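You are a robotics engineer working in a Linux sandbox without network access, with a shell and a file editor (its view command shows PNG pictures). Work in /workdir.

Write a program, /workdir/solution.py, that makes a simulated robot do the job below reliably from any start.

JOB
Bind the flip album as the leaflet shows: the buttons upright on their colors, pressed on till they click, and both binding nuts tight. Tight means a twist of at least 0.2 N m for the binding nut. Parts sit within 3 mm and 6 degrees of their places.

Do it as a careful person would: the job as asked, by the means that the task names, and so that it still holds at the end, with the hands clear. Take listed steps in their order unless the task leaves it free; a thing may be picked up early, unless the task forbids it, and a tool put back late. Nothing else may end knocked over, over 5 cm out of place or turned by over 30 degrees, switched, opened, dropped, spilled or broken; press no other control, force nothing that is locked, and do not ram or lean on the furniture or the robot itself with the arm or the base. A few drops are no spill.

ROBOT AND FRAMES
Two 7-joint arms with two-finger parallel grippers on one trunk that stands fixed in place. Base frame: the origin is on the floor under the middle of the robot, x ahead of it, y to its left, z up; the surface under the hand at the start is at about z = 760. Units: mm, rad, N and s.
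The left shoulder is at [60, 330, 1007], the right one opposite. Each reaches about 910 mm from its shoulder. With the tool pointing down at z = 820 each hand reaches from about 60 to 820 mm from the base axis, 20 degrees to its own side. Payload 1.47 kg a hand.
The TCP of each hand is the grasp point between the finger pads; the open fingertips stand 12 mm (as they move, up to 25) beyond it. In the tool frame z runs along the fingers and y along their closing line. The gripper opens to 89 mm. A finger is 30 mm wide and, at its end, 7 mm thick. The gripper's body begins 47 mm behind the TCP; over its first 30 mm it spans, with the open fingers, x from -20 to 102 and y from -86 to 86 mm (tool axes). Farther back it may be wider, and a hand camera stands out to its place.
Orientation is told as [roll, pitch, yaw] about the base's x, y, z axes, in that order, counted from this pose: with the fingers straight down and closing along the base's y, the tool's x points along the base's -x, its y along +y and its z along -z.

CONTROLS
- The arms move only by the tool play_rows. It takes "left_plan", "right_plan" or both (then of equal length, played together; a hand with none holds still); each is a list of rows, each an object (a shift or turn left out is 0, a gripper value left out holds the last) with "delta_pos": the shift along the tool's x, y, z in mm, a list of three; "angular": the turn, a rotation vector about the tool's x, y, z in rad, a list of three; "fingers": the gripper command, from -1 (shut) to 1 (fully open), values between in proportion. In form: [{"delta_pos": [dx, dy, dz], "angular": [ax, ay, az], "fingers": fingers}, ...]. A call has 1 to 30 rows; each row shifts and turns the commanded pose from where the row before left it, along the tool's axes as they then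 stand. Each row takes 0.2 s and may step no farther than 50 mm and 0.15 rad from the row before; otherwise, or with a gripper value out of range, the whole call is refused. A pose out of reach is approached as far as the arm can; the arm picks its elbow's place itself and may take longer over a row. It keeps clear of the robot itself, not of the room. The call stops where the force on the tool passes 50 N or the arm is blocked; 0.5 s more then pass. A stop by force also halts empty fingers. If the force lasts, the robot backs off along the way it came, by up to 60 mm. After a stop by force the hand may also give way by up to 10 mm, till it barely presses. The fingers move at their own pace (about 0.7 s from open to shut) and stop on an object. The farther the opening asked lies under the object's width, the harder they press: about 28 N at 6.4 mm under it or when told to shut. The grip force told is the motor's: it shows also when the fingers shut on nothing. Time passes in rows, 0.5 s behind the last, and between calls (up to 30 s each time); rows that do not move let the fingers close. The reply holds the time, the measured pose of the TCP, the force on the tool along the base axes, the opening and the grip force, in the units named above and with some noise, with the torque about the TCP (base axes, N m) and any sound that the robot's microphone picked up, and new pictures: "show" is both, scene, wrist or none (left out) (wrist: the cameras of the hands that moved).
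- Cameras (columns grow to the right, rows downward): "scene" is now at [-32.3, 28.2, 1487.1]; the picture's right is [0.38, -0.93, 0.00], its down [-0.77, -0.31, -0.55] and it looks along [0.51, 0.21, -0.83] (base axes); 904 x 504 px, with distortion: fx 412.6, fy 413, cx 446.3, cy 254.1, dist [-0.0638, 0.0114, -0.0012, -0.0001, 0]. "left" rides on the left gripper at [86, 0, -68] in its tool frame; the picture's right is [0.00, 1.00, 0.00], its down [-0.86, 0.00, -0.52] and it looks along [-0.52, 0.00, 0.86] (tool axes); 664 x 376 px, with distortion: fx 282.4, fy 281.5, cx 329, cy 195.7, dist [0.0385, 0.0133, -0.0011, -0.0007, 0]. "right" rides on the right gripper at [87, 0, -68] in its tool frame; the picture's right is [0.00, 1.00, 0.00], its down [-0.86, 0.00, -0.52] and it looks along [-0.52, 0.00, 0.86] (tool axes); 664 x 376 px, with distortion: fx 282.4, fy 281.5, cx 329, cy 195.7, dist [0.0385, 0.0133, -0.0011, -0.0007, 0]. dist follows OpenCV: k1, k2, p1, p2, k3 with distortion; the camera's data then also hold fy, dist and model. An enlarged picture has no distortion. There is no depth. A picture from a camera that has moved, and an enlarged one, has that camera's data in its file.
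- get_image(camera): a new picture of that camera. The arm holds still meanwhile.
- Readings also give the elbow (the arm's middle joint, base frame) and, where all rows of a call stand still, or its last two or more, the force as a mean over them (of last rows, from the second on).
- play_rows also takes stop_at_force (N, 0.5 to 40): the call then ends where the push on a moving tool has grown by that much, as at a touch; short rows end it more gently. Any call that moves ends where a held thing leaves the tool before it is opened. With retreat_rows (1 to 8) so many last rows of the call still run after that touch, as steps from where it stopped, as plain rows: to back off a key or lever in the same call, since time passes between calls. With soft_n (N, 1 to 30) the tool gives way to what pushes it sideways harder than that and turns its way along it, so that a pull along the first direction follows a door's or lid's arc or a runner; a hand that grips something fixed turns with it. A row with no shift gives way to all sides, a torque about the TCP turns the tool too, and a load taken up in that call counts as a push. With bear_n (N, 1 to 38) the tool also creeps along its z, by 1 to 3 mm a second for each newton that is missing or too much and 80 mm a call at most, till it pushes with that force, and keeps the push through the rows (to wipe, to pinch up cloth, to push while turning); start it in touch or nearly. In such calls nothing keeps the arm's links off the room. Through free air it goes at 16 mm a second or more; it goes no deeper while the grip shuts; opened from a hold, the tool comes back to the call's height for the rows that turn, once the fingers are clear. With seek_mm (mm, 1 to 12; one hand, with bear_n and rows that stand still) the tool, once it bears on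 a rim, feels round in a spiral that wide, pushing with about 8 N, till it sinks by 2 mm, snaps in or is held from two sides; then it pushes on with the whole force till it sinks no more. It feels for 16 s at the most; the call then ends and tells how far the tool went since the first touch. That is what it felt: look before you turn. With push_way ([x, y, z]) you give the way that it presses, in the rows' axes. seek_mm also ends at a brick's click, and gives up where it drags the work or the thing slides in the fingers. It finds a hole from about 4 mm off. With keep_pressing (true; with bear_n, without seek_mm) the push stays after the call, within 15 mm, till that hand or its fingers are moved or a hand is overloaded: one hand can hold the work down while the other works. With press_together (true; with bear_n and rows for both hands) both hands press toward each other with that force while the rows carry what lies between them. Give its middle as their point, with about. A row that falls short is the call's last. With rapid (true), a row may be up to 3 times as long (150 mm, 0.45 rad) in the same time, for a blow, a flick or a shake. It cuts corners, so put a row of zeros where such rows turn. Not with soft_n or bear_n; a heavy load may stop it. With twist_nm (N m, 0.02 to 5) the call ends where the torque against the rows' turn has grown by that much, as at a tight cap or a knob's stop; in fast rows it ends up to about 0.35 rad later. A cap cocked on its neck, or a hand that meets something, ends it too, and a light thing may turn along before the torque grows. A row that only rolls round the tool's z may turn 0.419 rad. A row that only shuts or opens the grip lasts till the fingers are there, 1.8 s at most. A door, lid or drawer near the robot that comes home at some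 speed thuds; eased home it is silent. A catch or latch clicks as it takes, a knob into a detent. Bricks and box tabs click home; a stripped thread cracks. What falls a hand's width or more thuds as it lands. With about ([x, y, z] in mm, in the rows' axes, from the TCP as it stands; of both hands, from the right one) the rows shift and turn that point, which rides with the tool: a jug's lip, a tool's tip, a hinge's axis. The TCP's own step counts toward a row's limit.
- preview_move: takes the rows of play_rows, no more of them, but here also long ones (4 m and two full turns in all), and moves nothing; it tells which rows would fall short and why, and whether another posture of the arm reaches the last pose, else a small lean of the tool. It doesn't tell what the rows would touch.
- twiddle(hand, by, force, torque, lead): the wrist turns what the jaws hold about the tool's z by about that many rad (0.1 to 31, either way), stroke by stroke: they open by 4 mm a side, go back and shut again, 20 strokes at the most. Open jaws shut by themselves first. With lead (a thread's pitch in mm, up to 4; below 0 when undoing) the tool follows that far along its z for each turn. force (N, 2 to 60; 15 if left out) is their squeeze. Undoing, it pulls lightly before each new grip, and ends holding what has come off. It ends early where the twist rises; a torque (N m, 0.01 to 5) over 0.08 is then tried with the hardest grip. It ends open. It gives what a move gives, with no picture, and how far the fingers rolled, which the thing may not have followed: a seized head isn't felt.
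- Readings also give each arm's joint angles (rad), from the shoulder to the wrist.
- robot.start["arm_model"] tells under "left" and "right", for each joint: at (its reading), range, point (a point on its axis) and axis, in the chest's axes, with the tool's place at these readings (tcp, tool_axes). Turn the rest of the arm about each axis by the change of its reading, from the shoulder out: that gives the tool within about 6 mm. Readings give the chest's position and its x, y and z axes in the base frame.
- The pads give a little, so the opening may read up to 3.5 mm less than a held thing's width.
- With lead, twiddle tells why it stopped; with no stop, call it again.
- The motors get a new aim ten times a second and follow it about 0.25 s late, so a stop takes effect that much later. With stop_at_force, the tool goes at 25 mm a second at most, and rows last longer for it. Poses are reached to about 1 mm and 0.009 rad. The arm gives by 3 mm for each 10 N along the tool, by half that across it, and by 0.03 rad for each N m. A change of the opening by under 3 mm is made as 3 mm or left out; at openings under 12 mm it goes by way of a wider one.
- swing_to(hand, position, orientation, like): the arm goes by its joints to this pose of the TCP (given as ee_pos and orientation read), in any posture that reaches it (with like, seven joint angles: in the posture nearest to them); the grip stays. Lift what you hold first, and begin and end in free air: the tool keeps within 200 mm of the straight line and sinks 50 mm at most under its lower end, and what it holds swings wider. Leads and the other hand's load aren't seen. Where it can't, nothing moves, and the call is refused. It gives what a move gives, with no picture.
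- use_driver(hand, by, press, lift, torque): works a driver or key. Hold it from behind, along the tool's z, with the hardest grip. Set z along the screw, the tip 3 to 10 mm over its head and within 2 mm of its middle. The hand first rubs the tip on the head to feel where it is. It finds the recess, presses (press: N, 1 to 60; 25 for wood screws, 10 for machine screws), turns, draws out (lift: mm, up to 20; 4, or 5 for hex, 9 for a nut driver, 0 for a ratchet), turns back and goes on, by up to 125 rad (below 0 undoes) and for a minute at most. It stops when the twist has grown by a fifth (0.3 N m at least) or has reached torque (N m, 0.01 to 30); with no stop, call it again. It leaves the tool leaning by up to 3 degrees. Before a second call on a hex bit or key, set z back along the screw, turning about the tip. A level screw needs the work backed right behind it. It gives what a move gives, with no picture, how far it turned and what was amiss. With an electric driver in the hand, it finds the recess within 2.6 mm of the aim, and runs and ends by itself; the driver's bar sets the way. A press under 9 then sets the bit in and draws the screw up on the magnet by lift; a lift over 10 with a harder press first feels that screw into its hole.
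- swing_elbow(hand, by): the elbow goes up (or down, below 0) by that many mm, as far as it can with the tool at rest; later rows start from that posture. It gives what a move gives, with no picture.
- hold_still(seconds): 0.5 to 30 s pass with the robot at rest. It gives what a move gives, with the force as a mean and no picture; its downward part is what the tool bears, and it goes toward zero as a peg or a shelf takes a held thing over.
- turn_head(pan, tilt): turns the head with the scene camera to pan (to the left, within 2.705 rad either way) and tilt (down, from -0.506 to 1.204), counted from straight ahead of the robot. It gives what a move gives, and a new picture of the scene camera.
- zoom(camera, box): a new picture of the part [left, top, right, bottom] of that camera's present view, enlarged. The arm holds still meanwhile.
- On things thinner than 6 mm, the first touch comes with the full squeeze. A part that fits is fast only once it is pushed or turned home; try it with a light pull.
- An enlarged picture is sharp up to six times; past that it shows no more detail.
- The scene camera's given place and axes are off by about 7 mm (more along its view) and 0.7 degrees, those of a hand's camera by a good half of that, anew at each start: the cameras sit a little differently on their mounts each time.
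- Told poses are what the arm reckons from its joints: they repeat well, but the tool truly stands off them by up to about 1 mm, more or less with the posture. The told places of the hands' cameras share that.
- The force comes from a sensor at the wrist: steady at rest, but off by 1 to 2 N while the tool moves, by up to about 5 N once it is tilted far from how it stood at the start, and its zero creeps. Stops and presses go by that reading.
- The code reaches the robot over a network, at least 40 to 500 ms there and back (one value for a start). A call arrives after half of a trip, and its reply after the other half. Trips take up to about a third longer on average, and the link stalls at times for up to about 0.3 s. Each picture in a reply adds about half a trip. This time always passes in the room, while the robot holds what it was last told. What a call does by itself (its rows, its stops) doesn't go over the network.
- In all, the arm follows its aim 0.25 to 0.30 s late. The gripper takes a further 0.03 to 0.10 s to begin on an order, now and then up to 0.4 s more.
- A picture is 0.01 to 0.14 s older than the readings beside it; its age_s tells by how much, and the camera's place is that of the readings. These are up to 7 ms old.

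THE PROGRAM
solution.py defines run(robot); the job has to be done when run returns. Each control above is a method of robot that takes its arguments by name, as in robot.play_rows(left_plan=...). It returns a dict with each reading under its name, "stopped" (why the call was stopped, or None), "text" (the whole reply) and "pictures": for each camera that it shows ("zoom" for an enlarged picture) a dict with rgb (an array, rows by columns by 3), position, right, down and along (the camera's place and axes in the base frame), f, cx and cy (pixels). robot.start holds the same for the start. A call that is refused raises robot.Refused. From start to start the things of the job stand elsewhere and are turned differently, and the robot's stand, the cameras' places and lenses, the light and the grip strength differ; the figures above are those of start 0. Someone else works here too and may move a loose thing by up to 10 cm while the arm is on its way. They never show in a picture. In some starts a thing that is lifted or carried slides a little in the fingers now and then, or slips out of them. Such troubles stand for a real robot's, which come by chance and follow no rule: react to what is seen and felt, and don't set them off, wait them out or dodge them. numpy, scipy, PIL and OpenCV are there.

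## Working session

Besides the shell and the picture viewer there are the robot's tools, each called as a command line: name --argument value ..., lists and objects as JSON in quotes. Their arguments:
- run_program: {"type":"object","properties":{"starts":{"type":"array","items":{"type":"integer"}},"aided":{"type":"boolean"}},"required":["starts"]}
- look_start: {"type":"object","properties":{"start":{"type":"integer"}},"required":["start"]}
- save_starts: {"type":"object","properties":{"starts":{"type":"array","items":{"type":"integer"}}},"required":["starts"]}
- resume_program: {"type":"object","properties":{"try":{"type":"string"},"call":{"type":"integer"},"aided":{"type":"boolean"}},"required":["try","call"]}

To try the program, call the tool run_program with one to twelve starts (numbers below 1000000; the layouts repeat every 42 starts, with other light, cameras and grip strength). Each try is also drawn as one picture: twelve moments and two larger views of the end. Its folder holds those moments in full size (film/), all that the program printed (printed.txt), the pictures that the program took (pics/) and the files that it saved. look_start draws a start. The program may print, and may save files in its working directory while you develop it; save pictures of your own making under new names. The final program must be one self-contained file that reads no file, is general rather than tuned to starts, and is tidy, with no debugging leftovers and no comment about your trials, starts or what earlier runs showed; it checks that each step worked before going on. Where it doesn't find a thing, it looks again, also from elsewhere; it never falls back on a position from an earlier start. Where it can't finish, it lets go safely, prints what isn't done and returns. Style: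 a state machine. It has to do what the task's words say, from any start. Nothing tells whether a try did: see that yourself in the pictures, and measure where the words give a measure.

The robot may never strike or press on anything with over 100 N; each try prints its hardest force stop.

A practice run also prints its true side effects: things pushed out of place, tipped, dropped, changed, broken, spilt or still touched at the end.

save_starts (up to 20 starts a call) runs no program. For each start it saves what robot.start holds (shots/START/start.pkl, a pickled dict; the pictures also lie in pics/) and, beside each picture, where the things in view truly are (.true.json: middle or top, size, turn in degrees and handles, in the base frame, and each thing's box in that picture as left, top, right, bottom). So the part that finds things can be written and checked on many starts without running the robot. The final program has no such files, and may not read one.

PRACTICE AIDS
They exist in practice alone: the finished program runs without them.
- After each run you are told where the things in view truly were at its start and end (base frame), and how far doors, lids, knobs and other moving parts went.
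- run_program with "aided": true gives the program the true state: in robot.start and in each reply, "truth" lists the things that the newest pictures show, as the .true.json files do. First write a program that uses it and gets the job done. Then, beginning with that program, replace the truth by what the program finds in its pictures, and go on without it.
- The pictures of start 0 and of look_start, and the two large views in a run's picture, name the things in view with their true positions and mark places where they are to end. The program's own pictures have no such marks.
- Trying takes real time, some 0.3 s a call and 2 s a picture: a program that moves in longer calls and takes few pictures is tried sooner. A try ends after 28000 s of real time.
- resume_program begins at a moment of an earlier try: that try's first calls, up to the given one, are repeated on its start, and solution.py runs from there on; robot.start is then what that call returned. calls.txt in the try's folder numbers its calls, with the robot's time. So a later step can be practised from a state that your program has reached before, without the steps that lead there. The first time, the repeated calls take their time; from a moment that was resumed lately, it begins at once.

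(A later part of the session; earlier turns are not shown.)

View /workdir/runs/062_start174/film.png

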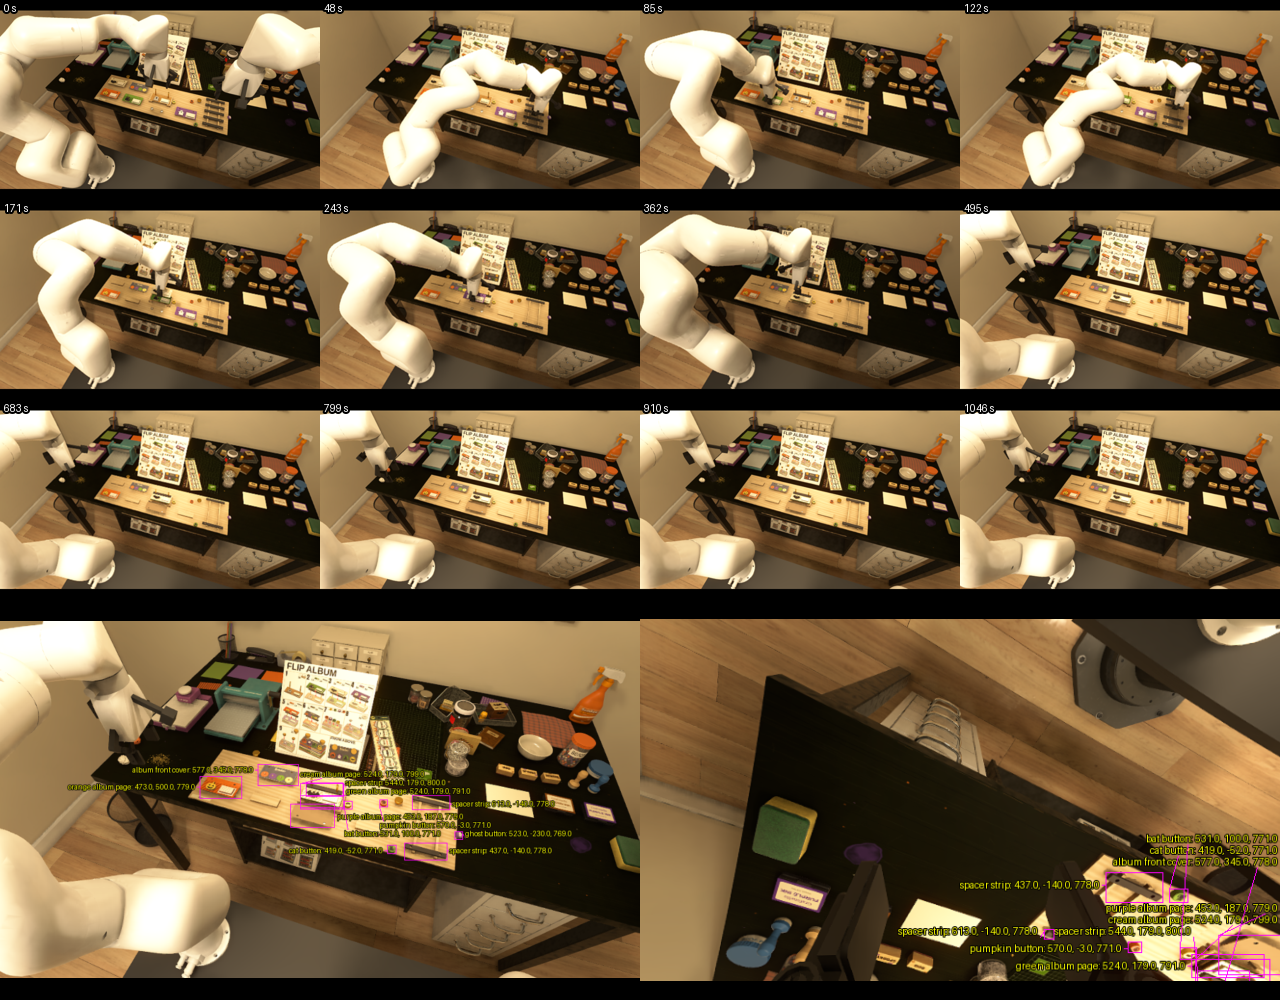

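```bash
cd /workdir; cat src/30_parts.py src/35_bench.py
```

```text
# ---------------------------------------------------------------- the kinds of parts
# A part's frame lies in the middle of its top face, with x toward the posts once it is in the album.
# Colours are shares of red and green (red, green and blue add up to 3) next to those of the board's wood,
# in dim and in bright light.

# A way to hold a part: the point between the pads, the tool's headings, the part's width there, how far
# the fingertips may go beyond that point, how far the tool may stand off it sideways, a penalty, and how
# far the tool may be pitched from straight down.
PITCHES = (0, *(sign * pitch for pitch in (0.08, 0.18, 0.3, 0.45, 0.6, 0.75) for sign in (1, -1)))
Hold = namedtuple('Hold', 'centre headings width depths offsets cost pitches', defaults=[PITCHES])
RIGHTING = np.array([0.5, 0.6])  # a part picked up with the tool pitched so far can be given a quarter turn,
FLIPPING = np.pi - np.array([0.6, 0.68])  # and with it pitched so far a thin one can be tipped over from upside down
OVERTURNED = (np.pi / 2, -np.pi / 2, np.pi)
ACROSS, ALONG = (np.pi / 2, -np.pi / 2), (0.0, np.pi)
ALL_ROUND, HALF_ROUND = np.radians(np.arange(0, 360, 15)), np.radians(np.arange(0, 180, 3))
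FINE_SWINGS = np.linspace(-0.28, 0.28, 15)
BARE_CARD = ((1.02, 0.99),)     # the colour of a sheet's underside


def unlike(shades, colour):
    return np.min([np.linalg.norm(colour - shade, axis=-1) for shade in shades], axis=0)


class Kind:
    """Each kind gives its outline(eye); a round one that for standing upright, and its shape(eye) from any side."""
    round = False
    period = 2 * np.pi          # the turn after which it looks the same
    seat_turns = (0.0,)         # the turns at which it may go into the album
    leans = ring(0.14, 4)       # how it may lie when it doesn't lie level
    topples = ()                # the tilts at which a round one lies when it is overturned,
    props = (0, 0.52)           # and by how much it may be propped up from those
    rights_itself = 0.0         # the greatest tilt from which it falls upright when it is let go
    spin = 0.45                 # how far it may turn as it falls
    swings = (0, -0.15, 0.15, -0.3, 0.3)  # how it may turn between the fingers
    seat_tilt = 0.2             # how far the tool may lean when it puts it in place
    seat_margin = 0             # the room that the fingers need there,
    seat_drop = MOST_DROP       # and how far over its place they may let go of it
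    leeway = 3.6                # how far off its place's height it may show
    vagueness = (0.05, 4)       # how far a close view may have its tilt and its height off
    least_score = 0.68
    spread = (2, 2, 3, 0.12, 0.12, 0.1)  # how far a fit may shift and turn it
    riser = holes = np.zeros((0, 3))

    def middle(self, T):
        return moved(T, (0, 0, -self.depth / 2))

    def heights(self, seat):
        """How far over its seat it meets what it goes onto, and how far over it it comes to rest."""
        return POST_HEIGHT + self.depth - seat[2, 3], 0.0

    def seated(self, miss):
        """Whether it counts as in its place when it shows at this pose, counted from there."""
        return np.hypot(*miss[:2, 3]) < 4 and abs(miss[2, 3]) < self.leeway and tilt_of(miss) < 0.1

    def yaws(self, within):
        """The turns to try when its yaw is known to within so much."""
        pitch = min(0.2, self.period / 3) if self.round else 0.035
        return np.arange(-min(within, self.period / 2), min(within, self.period / 2), pitch) + pitch / 2


class Sheet(Kind):
    """A page or the front cover."""
    spread, swings, rights_itself = (2, 2, 3, 0.05, 0.05, 0.03), FINE_SWINGS, 1.35
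    holes = lattice([POST_X], [-POST_Y, POST_Y], [0])

    def __init__(self, name, shades, depth, marks, reliefs, holds=()):
        self.name, self.shades, self.depth = name, shades, depth
        self.edges = joined(box(0, 0, 0, 29, 60), *(arc(*hole, 3.42) for hole in self.holes), marks)
        self.underside = joined(box(0, 0, -depth, 29, 60, pitch=3), *(arc(x, y, -depth, 3.42, pitch=0.5) for x, y, _ in self.holes))
        self.body = np.vstack([block(0, 0, 29, 60, 0, -depth), *reliefs])
        self.riser = block(0, 0, 14, 45, -depth)
        self.holds = [Hold((0, 0, -depth), ACROSS, 58, (3.5, 2), (0, -15, 15, -28, 28), 0),
                      Hold((0, 0, -depth), ACROSS, 58, (-0.3,), (0, -15, 15, -28, 28), MAKESHIFT),
                      Hold((0, 0, 0), ACROSS, 58, (3.5, 2), (-12, 12, -28, 28), 0, FLIPPING), *holds]

    def outline(self, eye):
        return self.edges if eye[2] > 0 else self.underside


def page(name, *shades):
    return Sheet(name, shades, 1.8, joined(box(-9, -28, 0, 16, 26), box(-9, -28, 6, 10.6, 20.6, 1.0)),
                 [block(-9, -28, 12, 22, 6), cylinder(-9.5, 27, 17, 6), block(-11, 27, 12, 22, 6)],
                 [Hold((-9, -22, 3), ACROSS, 21.2, (2.5, 1.5), (0,), 1.5, PITCHES[:5]),
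                  Hold((-9, -28, 3), ALONG, 41.2, (2.5, 1.5), (0, -8, 8, -16, 16), MAKESHIFT, PITCHES[:5])])


class Spacer(Kind):
    name, depth, period, seat_turns = 'spacer', 6.0, np.pi, (0.0, np.pi)
    least_score, spread, swings, spin = 0.75, (2, 2, 3, 0.05, 0.008, 0.03), FINE_SWINGS, 1.0
    body, holes = block(0, 0, 7, 56, 0, -6), lattice([0], [-POST_Y, POST_Y], [0])
    riser = np.vstack([block(0, s * RAIL_Y, 22, 4, -6) for s in (-1, 1)])
    holds = [Hold((0, 0, -3), ACROSS, 14, (2.6, 1.6), (0, -8, 8), 0),
             Hold((0, 0, -3), ACROSS, 14, (2.6, 1.6, 0.6), (0, -16, 16, -30, 30), MAKESHIFT)]

    def outline(self, eye):
        return joined(box(0, 0, 0, 7, 56, 1.0, 1.5, eye, 6.0), *(arc(*hole, 3.45, pitch=0.6) for hole in self.holes))


class Washer(Kind):
    name, round, radius, depth, seat_turns = 'washer', True, 8.5, 3.6, ALL_ROUND
    leans, topples, props = ring(0.3, 4), (np.pi,), (0,)
    seat_margin, vagueness, least_score, rights_itself = 4, (0.15, 5), 0.6, 1.35
    shades = ((0.92, 0.97), (0.8, 0.93))
    body = cylinder(0, 0, 8.5, 0, -3.6)
    riser = np.vstack([cylinder(0, 0, 5.5, -3.6), cylinder(0, 0, 2.5, 4)])
    holds = [Hold((0, 0, -2), ALL_ROUND, 17, (4, 3), (0, -8, 8), 0),
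             Hold((0, 0, -2), ALL_ROUND, 17, (1.3,), (0, -8, 8), MAKESHIFT),
             Hold((0, 0, -2), ALL_ROUND, 17, (4, 3), (0, -8, 8), 0, FLIPPING),
             Hold((0, 0, -2), ALL_ROUND, 17, (1.7,), (0, -8, 8), MAKESHIFT, (np.pi,))]
    rims = joined(*(arc(0, 0, z, radius, pitch=0.6) for z, radius in ((0, 3.42), (-0.74, 8.5), (-3.6, 8.0), (-3.6, 4.22))))

    def yaws(self, within):
        return (0.0,)

    def outline(self, eye):
        return joined(drum(eye, 8.5, -0.74, -3.4), arc(0, 0, -0.74, 8.5, *facing(eye, 0, 0, 8.5)),
                      arc(0, 0, 0, 3.42, pitch=0.6))

    def shape(self, eye):
        return unhidden(joined(self.rims, flanks(eye, 0, 0, -0.74, -3.1, 8.5)), eye, [(7.9, -0.05, -3.55)])


class Button(Kind):
    round, radius, depth = True, 11.0, 10.0
    leans, topples = ring(0.5, 4), (np.pi / 2, np.pi)
    seat_tilt, seat_margin, seat_drop, leeway, least_score = 0.1, 2, -1, 2.2, 0.7
    body = cylinder(0, 0, 11, 0, -10)
    holds = [Hold((0, 0, -5), ACROSS, 22, (3, 1.5, 0), (0, -8, 8), 0),
             Hold((0, 0, -5), ALL_ROUND, 22, (3, 1.5, 0), (0, -8, 8), 0.4),
             Hold((0, 0, -5), ALL_ROUND, 22, (1.5, 0), (-12, 12), MAKESHIFT),
             Hold((0, 0, -5), ALL_ROUND, 22, (-1.3,), (0, -8, 8), MAKESHIFT + 1),
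             Hold((0, 0, -5), ALL_ROUND, 22, (3, 1), (0, 4), 2, np.pi / 2 - RIGHTING),
             Hold((0, 0, -5), ALL_ROUND, 22, (1.5, 0.5), (-4, -8), 0, (np.pi - 0.37,)),
             Hold((0, 0, -5), ALL_ROUND, 22, (3, 1.5, 0), (0, -8, 8), MAKESHIFT, OVERTURNED)]
    rims = joined(*(arc(0, 0, z, radius) for z, radius in ((0, 10.2), (-0.8, 11), (-9.6, 11), (-10, 10.6))))

    def __init__(self, name, shades, peg_y, *icon):
        self.name, self.shades, self.peg_y = name, shades, peg_y
        self.icon = joined(*map(polygon, icon))

    def outline(self, eye):
        return joined(drum(eye, 11, -0.8, -9.6), self.icon)

    def shape(self, eye):
        silhouette = unhidden(joined(self.rims, flanks(eye, 0, 0, -0.8, -9.6, 11)), eye,
                              [(10.93, -0.8, -9.6), (10.15, 0, -10)], (1, -1))
        return joined(silhouette, arc(0, 0, -9.2, 2.7, pitch=0.5)) if eye[2] < -25 else silhouette

    def heights(self, seat):
        return PEG_HEIGHT, PEG_HEIGHT - 0.7


class Nut(Kind):
    name, round, radius, depth, period, seat_turns = 'nut', True, 12.4, 18.0, 2 * np.pi / NUT_TEETH, ALL_ROUND
    leans, topples = ring(0.25, 4), (0.98, np.pi / 2, np.pi)
    seat_tilt, seat_drop, least_score = 0.08, -1, 0.66
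    shades = ((1.42, 1.2), (1.3, 1.18))
    body = np.vstack([cylinder(0, 0, 12.4, 0, -9), cylinder(0, 0, 6, -9, -18)])
    holds = [Hold((0, 0, -4.5), ALL_ROUND, 24.8, (4, 2), (0, -8, 8), 0),
             Hold((0, 0, -4.5), ALL_ROUND, 24.8, (3, 1), (0, 4), 2, np.pi / 2 - RIGHTING),
             Hold((0, 0, -14.5), ALL_ROUND, 12, (0,), (0,), 0, np.pi - RIGHTING),
             Hold((0, 0, -4.5), ALL_ROUND, 24.8, (3, 1.5), (0, -8, 8), MAKESHIFT, OVERTURNED),
             Hold((0, 0, -14.5), ALL_ROUND, 12, (3,), (0, -8, 8), MAKESHIFT, (np.pi,))]
    crown = joined(knurl(0, 11.57), knurl(-1, 12.58))
    rims = joined(crown, knurl(-8.2, 12.58), knurl(-9, 11.57),
                  *(arc(0, 0, z, radius, pitch=0.7) for z, radius in ((-9, 6), (-18, 6), (-18, 4.05))))

    def outline(self, eye):
        toward, half = facing(eye, 0, 0, 12.58)
        return joined(self.crown, knurl(-8.1, 12.58, toward, half - 0.1))

    def shape(self, eye):
        sides = flanks(eye, 0, 0, -1, -8.2, 12.5), flanks(eye, 0, 0, -9, -18, 6)
        return unhidden(joined(self.rims, *sides), eye, [(11.5, 0, -9), (5.9, -9, -18)])

    def heights(self, seat):
        entry, _ = super().heights(seat)
        return entry, entry - NUT_ENTRY


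BUTTONS = [
    Button('pumpkin button', ((1.6, 0.96), (1.4, 0.95), (1.2, 0.95)), 42,
           '-6.8,3.9 -6.8,1.6 -7.4,0 -6.8,-1.6 -6.8,-3.9 -5.4,-5.7 -3.7,-6.6 -1.9,-6.85 0.9,-6.4 2.3,-5.6 3.5,-4.1 '
           '3.6,-1.7 3.9,-1.1 7,-1.6 7.2,0 4,0.8 3.6,1.7 3.5,4.1 2.3,5.6 0.9,6.4 -1.9,6.85 -3.7,6.6 -5.4,5.7',
           '-0.95,-3.95 -0.95,-1.3 1.7,-2.65', '-0.95,3.95 -0.95,1.3 1.7,2.65'),
    Button('ghost button', ((0.85, 0.7), (0.95, 0.72)), 14,
           '-7.4,5.55 -7.4,-5.55 -1.5,-4.6 -0.2,-6.4 1.1,-6.9 1.7,-6.3 1.15,-4.2 4.4,-3.75 5.8,-3.1 7,-1.6 7.4,0 '
           '7,1.6 5.8,3.1 4.4,3.75 1.15,4.2 1.7,6.3 1.1,6.9 -0.2,6.4 -1.5,4.6'),
    Button('cat button', ((0.9, 1.36), (0.93, 1.27)), -14,
           '-7.4,-3.9 -6.5,-4.1 -5.9,-5.9 -2.7,-6.9 0.7,-5.5 0.5,-4 -2.8,-5 -4.9,-4.4 -5.4,-2.8 -3.6,-3.2 -1.8,-3.1 '
           '-0.3,-2.3 0.8,-1 2.4,-2.3 7.3,-2.2 5.6,0.4 5.6,3.2 7.3,5.8 2.4,5.9 0.9,4.6 -0.3,6 -2.4,6.8 -4.1,6.8 '
           '-6,6.1 -7.4,6.1'),
    Button('bat button', ((1.24, 1.22), (1.07, 1.17), (0.9, 1.1)), -42,
           '-0.25,-8.3 4.1,-4.6 1.3,-2.4 0.9,-1.2 4.2,-1 2.6,0 4.2,1 0.9,1.2 1.3,2.4 4.1,4.6 -0.25,8.3 -0.35,6.25 '
           '-3.1,5.15 -1.85,3.45 -4.1,2.15 -3.4,0.9 -4.5,0 -3.4,-0.9 -4.1,-2.15 -1.85,-3.45 -3.1,-5.15 -0.35,-6.25')]
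BACK_COVER = page('back cover', (1.16, 1.04))
SHEETS = [page('green page', (0.91, 1.37)), page('cream page', (0.9, 0.99)),
          page('purple page', (0.85, 0.68)), page('orange page', (1.63, 0.97), (1.4, 0.95)),
          Sheet('front cover', ((0.83, 0.91),), 2.6,
                joined(*(arc(PEG_X, button.peg_y, 0, FIELD_RADIUS, pitch=1.5) for button in BUTTONS)),
                [cylinder(PEG_X, button.peg_y, 2.5, PEG_HEIGHT) for button in BUTTONS],
                [Hold((PEG_X, 0, 2.2), ACROSS, 5, (1.7,), (0,), 2.5, (0,))])]
SPACER, WASHER, NUT = Spacer(), Washer(), Nut()

JIG = np.vstack([block(0, s * 65, 35, 4, 0.5) for s in (-1, 1)]
                + [block(r * 32, s * 58, 3, 11, 0.5) for r in (-1, 1) for s in (-1, 1)]
                + [cylinder(POST_X, s * POST_Y, 3, POST_HEIGHT) for s in (-1, 1)])


def board_outline(eye):
    return box(0, 0, 0, *BOARD_HALF, 5.0, 5.0, eye, BOARD_DEPTH)


def tip_outline(eye):
    """A post's tip: its flat top, the shoulder under its cone, and the thread down to its groove."""
    toward, half = facing(eye, 0, 0, 3)
    shoulder = np.arccos(max(-1.0, -0.6 * eye[2] / max(1.0, np.hypot(*eye[:2]))))
    return joined(arc(0, 0, 0, 2.0, pitch=0.25), arc(0, 0, -1.7, 3, toward, shoulder, 0.6),
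                  flanks(eye, 0, 0, -1.7, -THREAD_LENGTH, 2.95), arc(0, 0, -THREAD_LENGTH, 3, toward, half - 0.2, 0.5))


def field_outline(eye):
    """The rim of the coloured field round a peg."""
    return arc(0, 0, 0, FIELD_RADIUS)


Step = namedtuple('Step', 'kind seat')


def leaflet():
    """The steps of the job: each part and its place in the album's frame."""
    z = 0.0
    for sheet in SHEETS:
        yield Step(SPACER, level(POST_X, 0, z + SPACER.depth))
        z += SPACER.depth + sheet.depth
        yield Step(sheet, level(0, 0, z))
    for button in BUTTONS:
        yield Step(button, level(PEG_X, button.peg_y, z + button.depth))
    for kind in (WASHER, NUT):
        z += kind.depth
        for side in (1, -1):
            yield Step(kind, level(POST_X, side * POST_Y, z))


STEPS = list(leaflet())


# ---------------------------------------------------------------- what is known of the workplace

class Part:
    def __init__(self, kind, T):
        self.kind, self.pose = kind, T
        self.seen_by = []       # the hands that have just measured it from near by,
        self.offset = np.zeros(3)  # and how far off this pose it then showed

    @property
    def middle(self):
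        return self.kind.middle(self.pose)

    @property
    def body(self):
        return moved(self.pose, self.kind.body)


class Relief:
    """The heights of everything round the board, on a grid of 1 mm."""
    HALF = np.array([300, 640])

    def __init__(self, board, wall, points):
        self.board, self.wall, self.frame = board, wall, np.linalg.inv(levelled(board, 0.0))
        x, y = np.ogrid[-self.HALF[0]:self.HALF[0] + 1, -self.HALF[1]:self.HALF[1] + 1]
        on_board = (np.abs(x) <= BOARD_HALF[0]) & (np.abs(y) <= BOARD_HALF[1])
        z = np.maximum(np.where(on_board, BOARD_Z, TABLE_Z), TABLE_Z + (x - wall) / WALL_SLOPE).astype(np.float32)
        np.maximum.at(z, self.cells(points), points[:, 2])
        self.maps = {0: z}

    def cells(self, points):
        cells = np.clip(np.rint(moved(self.frame, points)[..., :2]).astype(int) + self.HALF, 0, 2 * self.HALF)
        return cells[..., 0], cells[..., 1]

    def heights(self, points, margin=0):
        """The greatest height within margin (whole mm) of each point."""
        if margin not in self.maps:
            self.maps[margin] = cv2.dilate(self.maps[0], cv2.getStructuringElement(cv2.MORPH_ELLIPSE, (2 * margin + 1,) * 2))
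        return self.maps[margin][self.cells(points)]

    def room(self, points, margin=0):
        """How far these points may sink before one touches."""
        return (points[..., 2] - self.heights(points, margin)).min(-1)

    def overreach(self, points):
        """How far these points stand in the wall behind the board."""
        local = moved(self.frame, points)
        return max(0.0, (local[:, 0] - WALL_X - WALL_SLOPE * (local[:, 2] - TABLE_Z)).max())


class Bench:
    def __init__(self, board):
        self.board, self.album = board, levelled(board, ALBUM_Z)
        self.risers, self.loose = [], []
        self.clutter = []       # points on other things that are in the way of the step at hand
        self.wall = WALL_X      # is set back where the step at hand can't be done otherwise
        self.registered = False
        self.done = 0           # steps of the leaflet

    def move(self, by):
        """Moves the board with everything on it."""
        self.board, self.album = by @ self.board, by @ self.album
        for part in {*self.risers, *self.loose}:
            part.pose = by @ part.pose

    def seat(self, index=None):
        """A step's part in its place; by default that of the step at hand."""
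        kind, seat = STEPS[self.done if index is None else index]
        return Part(kind, self.album @ seat)

    def bound(self):
        return [Part(BACK_COVER, self.album), *(self.seat(index) for index in range(self.done))]

    def top_sheet(self):
        return [part for part in self.bound() if isinstance(part.kind, Sheet)][-1]

    def marks(self):
        """Where the album is measured for the step at hand: a button's field, or else the tips of the bare posts."""
        seat = self.seat()
        if seat.kind in BUTTONS:
            return [raised(seat.pose, -seat.kind.depth)]
        sides = (-1,) if self.bound()[-1].kind is NUT else (-1, 1)
        return [self.album @ level(POST_X, side * POST_Y, POST_HEIGHT) for side in sides]

    def wanted(self):
        return Counter(step.kind for step in STEPS[self.done:])

    def mistaken(self, part, sighting):
        """Whether what is taken for this part is another one, or a button's field, which looks like its underside."""
        _, seen, view = sighting
        if part.kind in BUTTONS and tilt_of(seen.pose) > MOST_TOOL_TILT:
            if any(apart(view.slid(level(*seen.middle), mark[2, 3]), mark) < 5 for mark in self.marks()):
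                return True
        return any(same_place(seen, other) for other in self.bound() + self.loose if other.kind is part.kind and other is not part)

    def update(self, part, sighting):
        """Takes over a closer measurement of a loose part; the riser that it lies on goes with it."""
        T, z = sighting.part.pose, RISER_Z + part.kind.depth
        if part in self.risers and tilt_of(T) < 0.12 and abs(T[2, 3] - z) < 4:
            part.pose = sighting.view.slid(levelled(T), z)
        else:
            self.risers = [Part(riser.kind, riser.pose) if riser is part else riser for riser in self.risers]
            part.pose = settled(sighting, self.ground(without=[part]), 0).pose
        offset = T[:3, 3] - part.pose[:3, 3]
        part.offset = offset * min(0.8, 1.5 / max(abs(offset[2]), 0.1))

    def things(self, without=(), plus=()):
        """Points on the jig, the parts and their risers."""
        parts = [part.body for part in (*self.bound(), *self.loose, *plus) if part not in without]
        return np.vstack([moved(self.album, JIG), *parts, *(moved(part.pose, part.kind.riser) for part in self.risers)])

    def ground(self, without=()):
        """What a loose part is known to be able to rest on."""
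        return Relief(self.board, np.inf, self.things(without))

    def relief(self, without=(), plus=()):
        """What the hands keep clear of."""
        return Relief(self.board, self.wall, np.vstack([self.things(without, plus), *self.clutter]))
```

```bash
cd /workdir; cat src/60_plan.py; dev/lg.sh 062_start174 235 440 200
```

```text
# ---------------------------------------------------------------- planning

Grasp = namedtuple('Grasp', 'hand tool width gap')    # the tool's pose is in the part's frame
Plan = namedtuple('Plan', 'part grasp goal way')      # the way is 'bind', 'relay' or 'drag'
APPROACHES = ((12, 3, 0.0), (6, 1, 1.5))              # the opening over the width, the room round it, a penalty


@lru_cache(None)
def grips(kind):
    """All ways to hold a kind of part: the tool's poses in the part's frame, the widths and the penalties."""
    ways = []
    for hold in kind.holds:
        for turn, pitch, depth, offset in product(hold.headings, hold.pitches, hold.depths, hold.offsets):
            on_pad = np.clip(offset, -12, 12)
            tool = pose((offset - on_pad, 0, 0), (0, pitch, 0)) @ level(on_pad, 0, depth - fingertip(hold.width))
            tool = level(*hold.centre, turn) @ DOWN @ tool
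            if hold.centre[2] > 0:  # on a sheet's relief the fingertips stay over the sheet
                tool = raised(tool, max(0, 0.5 - moved(tool, gripper_body(hold.width, hold.width))[:, 2].min()))
            cost = hold.cost + 1.5 * abs(pitch - hold.pitches[0]) + 0.3 * (hold.depths[0] - depth) + abs(offset) / 16
            ways.append((tool, hold.width, cost))
    return [np.array(column) for column in zip(*ways)]


def laid_down(kind, grasp):
    """The most upright pose in which a part can be set down with this grasp, counted from the ground."""
    pitch = np.arctan2(grasp.tool[2, 0], -grasp.tool[2, 2])
    tilt = max(0.0, abs(pitch) - MOST_LEAN)
    if tilt > kind.rights_itself:
        tilt = np.ceil(tilt / (np.pi / 2)) * np.pi / 2
    T = pose(turn=-np.sign(pitch) * tilt * grasp.tool[:3, 1])
    return shifted(T, -np.array([*at_rest(kind, T)[:2, 3], moved(T, kind.body)[:, 2].min()]))


def at_rest(kind, T):
    """The pose of a part that is let go at T."""
    body = moved(T, kind.body)
    return turned(T, body[body[:, 2].argmin()], -lean_of(T)) if tilt_of(T) < kind.rights_itself else T


def drop(kind, grasp):
    """How far over the ground the part may be when it is set down with this grasp; the gripper gets there first."""
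    body = gripper_body(grasp.width, grasp.width + RELEASE)
    return max(MOST_DROP, 0.1 - moved(laid_down(kind, grasp) @ grasp.tool, body)[:, 2].min())


class Planner:
    """Finds ways to move one part. The first of the hands is preferred; so are closing lines other than
    the shunned ones, and fingers that keep away from what stands behind the board."""

    def __init__(self, bench, hands, shunned, part, ignoring=()):
        self.bench, self.hands, self.shunned, self.part = bench, hands, shunned, part
        self.relief = bench.relief(without=[part, *ignoring])

    def room(self, grasp, T, gap, margin):
        """How far the gripper stays over everything when it holds the part at T."""
        tool = T @ grasp.tool
        if not (grasp.hand.reaches(tool) and grasp.hand.reaches(raised(tool, 60))):
            return -np.inf
        return self.relief.room(moved(tool, gripper_body(grasp.width, grasp.width + gap)), margin)

    def grasps(self, T, makeshift, most_pitch=np.inf):
        """The proper or the makeshift grasps by which the part can be picked up at T, best first."""
        tools, widths, costs = grips(self.part.kind)
        placed = T @ tools
        usable = np.flatnonzero(((costs >= MAKESHIFT) == makeshift) & (tool_tilt(tools) <= most_pitch + 0.001)
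                                & (tool_tilt(placed) <= MOST_TOOL_TILT))
        costs = costs + 2.5 * tool_tilt(placed) + sum(1.5 * (np.abs(placed[:, :3, 1] @ line) > 0.9) for line in self.shunned)
        fingers = np.linalg.inv(self.bench.board)[0] @ placed
        behind = fingers[:, 3] + 15 * np.abs(fingers[:, 0]) + (widths / 2 + 20) * np.abs(fingers[:, 1]) - BOARD_HALF[0] - 20
        costs += (0.03 + 0.15 * len(self.shunned)) * np.maximum(0, behind)
        totals = costs[usable, None, None] + np.array([0, 0.5])[:, None] + [cost for _, _, cost in APPROACHES]
        for k, hand, approach in zip(*np.unravel_index(np.argsort(totals, axis=None, kind='stable'), totals.shape)):
            gap, margin, _ = APPROACHES[approach]
            grasp = Grasp(self.hands[hand], tools[usable[k]], widths[usable[k]], gap)
            if self.room(grasp, T, gap, margin) >= 0.2:
                yield grasp

    def fits(self, grasp, seat):
        """Whether the part, held like that, can be brought to this pose in the album."""
        kind = self.part.kind
        return self.room(grasp, seat, 1, kind.seat_margin) >= -kind.seat_drop

    def direct(self, T, makeshift=False):
        """A plan that takes the part from T straight into the album."""
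        kind = self.part.kind
        seats = [self.bench.seat().pose @ level(0, 0, 0, turn) for turn in kind.seat_turns]
        for grasp in self.grasps(T, makeshift, kind.seat_tilt):
            best_roll = MAX_ROLL if kind is NUT else grasp.hand.roll(T @ grasp.tool) / 2
            for seat in sorted(seats, key=lambda seat: abs(grasp.hand.roll(seat @ grasp.tool) - best_roll)):
                if self.fits(grasp, seat):
                    return Plan(self.part, grasp, seat, 'bind')
        return None

    def free_spots(self, perched):
        """Level poses with room for the part, on the bare board or perched on the spacers' rails: the roomy ones
        first, and of those the ones near the album. Failing those, a sheet may go onto a riser."""
        kind, board = self.part.kind, self.bench.board
        body, spots = kind.body[::23] + kind.depth * UP, []
        tops = [(riser.kind, raised(np.linalg.inv(board) @ riser.pose, -riser.kind.depth)) for riser in self.bench.risers]
        places = [*lattice(span(-90, 90, 10), span(-360, 360, 15), [0]),
                  *(top[:3, 3] for other, top in tops if kind in SHEETS and other in SHEETS)]
        if perched:
            places = [moved(top, (0, side * RAIL_Y, 0)) for other, top in tops if other is SPACER for side in (-1, 1)]
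        for x, y, z in places:
            for turn in ALL_ROUND[::2]:
                spot = level(x, y, z, turn)
                if np.all(np.abs(moved(spot, body)[:, :2]) < np.array(BOARD_HALF) - 20):
                    margins = [m for m in (8, 20, 30) if self.relief.room(moved(board @ spot, body), m) > -0.5]
                    if margins:
                        spots.append((np.hypot(x, y) - 6 * margins[-1] + 100 * z, board @ spot))
                    elif kind.round:
                        break
        return [spot for _, spot in sorted(spots, key=lambda spot: spot[0])]

    def leads_on(self, T):
        """Whether the part can be bound from T or, if it is overturned there, be turned on."""
        T = at_rest(self.part.kind, T)
        if tilt_of(T) > MOST_TOOL_TILT:
            return any(self.grasps(T, False))
        return self.direct(T) or self.part.kind.depth < 4 and self.direct(T, True)

    def relay(self, grasps, onward=True, far_from=()):
        """A plan that sets the part down on a free spot far from these parts; with onward, on one from where
        the job goes on."""
        kind, held, verdicts = self.part.kind, self.part not in self.bench.loose, {}
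        drops = sorted(((drop(kind, grasp), grasp) for grasp in islice(grasps, 400)), key=lambda pair: pair[0])
        drops = [pair for pair in drops[:12] if pair[0] <= (RIGHTING_DROP if kind.round or held else MOST_DROP)]
        if not drops:
            return None
        perched = onward and kind is WASHER and tilt_of(laid_down(kind, drops[0][1])) > 3  # for the fingers to get under it
        spots = [T for T in self.free_spots(perched) if all(apart(T, part.pose) > 150 for part in far_from)]
        for height, grasp in drops:
            for T in spots @ laid_down(kind, grasp) if spots else ():
                room = self.room(grasp, T, RELEASE, 4) if grasp.hand.at_ease(T @ grasp.tool) else -np.inf
                key = T.round(1).tobytes()
                if room >= -height:
                    if onward and key not in verdicts and len(verdicts) < 40:
                        verdicts[key] = self.leads_on(T)
                    if not onward or verdicts.get(key):
                        return Plan(self.part, grasp, raised(T, max(0, -room)), 'relay')
        return None

    def drag(self):
        """A plan that drags the part, with the fingertips on its top, to a bare spot where it can be picked up."""
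        kind, T, tips = self.part.kind, self.part.pose, gripper_body(TIP_OPENING, TIP_OPENING)
        lying = T if tilt_of(T) > (MOST_TOOL_TILT if kind.round else np.pi / 2) else levelled(T)
        lying = raised(lying, BOARD_Z - moved(lying, kind.body)[:, 2].min())
        surface = Relief(self.bench.board, np.inf, self.part.body)
        tools = [tool_at(self.part.middle + aside, turn)
                 for aside, turn in product(ring(0, 1) + ring(6, 8) + ring(12, 8), ALL_ROUND)]
        tools = [raised(tool, -surface.room(moved(tool, tips))) for tool in tools]
        tools = [tool for tool in tools if self.relief.room(moved(tool, tips), 1) > 1]
        for distance, direction in product(span(15, 125, 10), ring(1, 16) if tools else ()):
            shifts, goal = span(4, distance, 4)[:, None, None] * direction, shifted(lying, distance * direction)
            if (abs(self.relief.room(moved(goal, kind.body[::5]))) < 0.5 and self.relief.room(self.part.body[::5] + shifts).min() > -2.5
                    and (self.direct(goal) or any(self.relay(self.grasps(goal, way), False) for way in {False, kind.depth < 4}))):
                for tool, hand in product(tools, self.hands):
                    if (hand.reaches(tool) and hand.reaches(shifted(tool, distance * direction + 60 * UP))
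                            and self.relief.room(moved(tool, tips) + shifts, 1).min() > 1):
                        return Plan(self.part, Grasp(hand, np.linalg.inv(T) @ tool, TIP_OPENING, 0), goal, 'drag')
        return None


def viewpoints(hand, relief, target, first_heading, distance):
    """Poses from which a hand's camera has a clear view of a point, best first."""
    outward = np.cross((0, 0, 1), hand.shoulder - target)
    for tilt, turn in product((0, 0.2, 0.4, 0.6), sorted(wrapped(ALL_ROUND), key=abs)):
        tool = tool_at(target, first_heading + turn, tilt * outward / np.linalg.norm(outward)) @ level(-20, 0, -distance)
        sight = np.linspace(target, (tool @ hand.mount)[:3, 3], 80)[6:]
        if (hand.reaches(tool) and relief.room(sight, 3) > 0
                and relief.room(moved(tool, gripper_body(LOOKING_OPENING, LOOKING_OPENING)), 8) >= CLEARANCE):
            yield tool


 235.4 c143 l 9 3.0 [472.9 15. 804.5] [-0. -0. 1.57] F [0. -0.3 0.2] w 69.5 0.0 
 237.6 c144 l 8 3.0 [473.3 15.2 792.8] [0.01 0. 1.58] F [0.1 0. 0.] w 69.5 0.0 
 239.3 c145 l 1 [473.4 15.1 792.6] [0. 0.01 1.57] F [0.5 -0.4 1.1] w 58.1 27.7 
 240.6 c146 l 3 [472.6 15.2 804.5] [0. 0.01 1.58] F [0. 0. -0.2] w 58.1 27.5 
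 240.6 CARRY step 5 (c 146)
 243.3 c147 l 10 [481. 205.2 861.3] [0. 0. 1.58] F [0.4 -0.3 -0.3] w 58.1 27.3 
 243.3 ALIGN step 5 (c 147)
 243.3 measure#31 purple page 0.91 shift [0.04 0.3 0.8] turn [-0.47 -1.98 0.3] [481.01 205.35 846.01] yaw 0.3 lean [-0.1 -2.1] | err [-0.07 -0.65 -0.89] true yaw -90.0 tilt 2
 243.3 mark#32 0.93 shift [0.08 -0.57 0.]
 243.3 mark#33 0.83 shift [0.06 -0.48 0.]
 243.3 album shift [-0. -0.61 0.11] [524.42 179.55 780.13] yaw 0.0 lean [0. 0.]
 243.3 INSERT step 5 (c 152)
 247.4 c153 l 5 [520.6 181.7 861.8] [0.03 0. 1.57] F [0.2 -0.1 -0.1] w 50.4 0.1 stopped in row 5 (left hand): the held thing left the tool; the commanded pose is now the measured one
 247.4 !! SETBACK the purple page slipped out of the fingers
 247.4 RECOVER step 5 (c 153)
 247.4 SEARCH step 5 (c 153)
 253.1 c154 l 25 [520.1 161.5 956.3] [0. -0. -1.57] F [0. -0.1 -0.2] w 70.4 0.1 q [0.3 0.1 0.1 2. -0. 1.1 1.9] 
 253.1 sightings#34 0 of 2 missing ['purple page']
 277.6 c156 l 25 [519.5 201.9 956.6] [-0. 0. 1.57] F [0. -0.1 -0.1] w 70.4 0.0 q [0.2 0. 0.1 2. -0. 1.1 -1.3] 
 277.6 sightings#37 0 of 2 missing ['purple page']
 277.6 fallen#39 purple page 0.60 shift [2.09 -9.86 -29.11] [521.73 172.1 817.28] yaw -0.0 lean [0.5 -27.6] | err [67.76 -14.92 40.14] true yaw -87.0 tilt 166
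 299.1 c158 l 12 [542. 174.8 949.3] [0. 0. 0.28] F [-0.1 -0.1 0.1] w 70.4 0.1 q [0.1 0.1 0.2 1.9 -0. 1.1 -2.5] 
 299.1 measure#40 purple page 0.50 shift [-3.71 8.7 -1.15] tilt 30 [518.08 178.73 823.61] yaw 0.7 lean [-11.4 -28.1] | err [64.1 -7.87 46.42] true yaw -87.0 tilt 166
 303.0 c160 l 12 [522.1 190. 949.6] [0. 0. 1.57] F [0. -0.4 -0.1] w 70.4 0.0 q [0.2 0.1 0.1 2. -0. 1.1 -1.3] 
 303.0 measure#41 purple page 0.57 shift [0.61 6.46 -1.81] tilt 27 [522.41 176.3 822.97] yaw -0.3 lean [1.2 -27.4] | err [68.44 -10.74 45.83] true yaw -87.0 tilt 166
 307.2 c162 l 14 [502.1 170.5 949.4] [-0. -0. 3.14] F [0.3 -0.2 0.] w 70.4 0.0 q [0.2 0. 0.1 2.1 -0. 1.1 0.3] 
 307.2 measure#42 purple page 0.50 shift [12.04 10.78 -2.26] tilt 6 [534.16 180.64 822.62] yaw 0.2 lean [-0.4 -5.9] | err [80.94 -6.35 45.71] true yaw -87.0 tilt 166
 307.2 fallen#43 purple page 0.80 shift [-65.77 6.05 -63.63] [454.08 188.08 781.09] yaw -37.4 lean [-47.9 -158.6] | err [0.58 1.23 0.06] true yaw -87.0 tilt 166
 327.0 c164 l 6 [435.3 188.8 908.9] [-0. -0. 3.14] F [0.2 -0.5 0.1] w 70.4 0.0 
 327.0 measure#44 purple page 0.87 shift [-1.55 -2.11 -4.3] tilt 166 [453.63 187.14 781.04] yaw -50.5 lean [-66. -152.1] | err [0.16 0.35 0.01] true yaw -87.0 tilt 166
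 327.0 CHOOSE step 5 (c 165)
 327.0 CHOOSE step 5 (c 165)
 327.0 LOOK step 5 (c 165)
 330.4 c166 l 3 [434.7 187.3 910.] [-0. -0. 3.14] F [0.1 -0.2 0.] w 70.4 0.0 
 330.4 measure#45 purple page 0.87 shift [-1.55 0.05 -3.56] tilt 166 [453.47 187.29 781.16] yaw -50.6 lean [-66.1 -152.1] | err [-0. 0.5 0.12] true yaw -87.0 tilt 166
 330.4 CHOOSE step 5 (c 167)
 330.4 CHOOSE step 5 (c 167)
 330.4 !! SETBACK there is no way to pick up the purple page
 330.4 RECOVER step 5 (c 167)
 330.4 SEARCH step 5 (c 167)
 337.1 c168 l 14 [465.7 208. 956.6] [-0. 0. 1.57] F [0.2 -0.3 -0.3] w 70.4 0.0 q [0.3 -0.1 -0. 2.2 0. 1.1 -1.3] 
 337.1 sightings#46 0 of 2 missing ['purple page']
 361.6 c170 l 25 [465.7 167. 956.7] [0.01 0. -1.58] F [-0.3 0. 0.] w 70.4 0.1 q [0.2 -0.1 0.2 2.2 0. 1.1 1.9] 
 361.6 sightings#49 0 of 2 missing ['purple page']
 396.3 c172 l 19 [329.4 539.9 1059.9] [-0. -0. -0.53] F [-0.1 -0.3 -0.1] w 70.4 0.0 q [-0.3 -0.5 -0.3 2.2 -0.1 1.4 2.1] 
 397.3 c173 swin l 0 [329.8 540.2 1059.7] [-0. -0. -0.53] F [0.2 -0.2 -0.1] w 70.4 0.0 
 397.3 sightings#54 0 of 2 missing ['purple page']
 409.2 c179 l 30 [511.6 -138.1 961.2] [0. -0. 1.96] F [-0.3 -0.5 -0.2] w 70.4 0.1 q [0.7 0.7 0.1 1.1 -0.1 1.4 -0.3] 
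 410.2 c180 l 2 [518. -161.2 953.6] [0. -0. 1.83] F [0.1 -0.1 -0.2] w 70.4 0.2 
 410.2 sightings#58 0 of 2 missing ['purple page']
 413.3 c182 l 7 [524.7 -39.9 956.3] [-0.01 0. 1.57] F [-0.1 -0.2 -0.2] w 70.4 0.0 
 413.3 sightings#60 0 of 2 missing ['purple page']
 416.4 c184 l 7 [524.8 80.1 956.3] [-0.01 0. 1.57] F [-0.1 -0.2 -0.1] w 70.4 0.1 
 416.4 sightings#62 0 of 2 missing ['purple page']
 419.4 c186 l 7 [525.5 200.6 956.] [0. 0. 1.57] F [-0.1 -0.1 -0.1] w 70.4 0.1 
 419.4 sightings#64 0 of 2 missing ['purple page']
 422.6 c188 l 7 [525.7 319.7 956.4] [0. 0. 1.57] F [0.2 -0.1 -0.3] w 70.4 0.2 
 422.6 sightings#66 0 of 2 missing ['purple page']
 425.7 c190 l 7 [525.5 439.9 957.] [0. 0. 1.57] F [0.1 0.1 -0.2] w 70.4 0.1 
 425.7 sightings#68 0 of 2 missing ['purple page']
 428.8 c192 l 7 [526. 559.2 956.6] [-0. 0. 1.57] F [0.2 -0.2 -0.1] w 70.4 0.1 
 428.8 sightings#70 0 of 2 missing ['purple page']
 428.8 !! SETBACK the purple page is nowhere to be seen
 428.8 RECOVER step 5 (c 193)
 428.8 SEARCH step 5 (c 193)
 435.6 c194 l 25 [465.6 166.2 955.1] [0. 0.01 -1.57] F [0.1 0. -0.3] w 70.4 0.0 q [0.2 -0.1 0.2 2.2 0. 1.1 1.9] 
 435.6 sightings#72 0 of 2 missing ['purple page']
```

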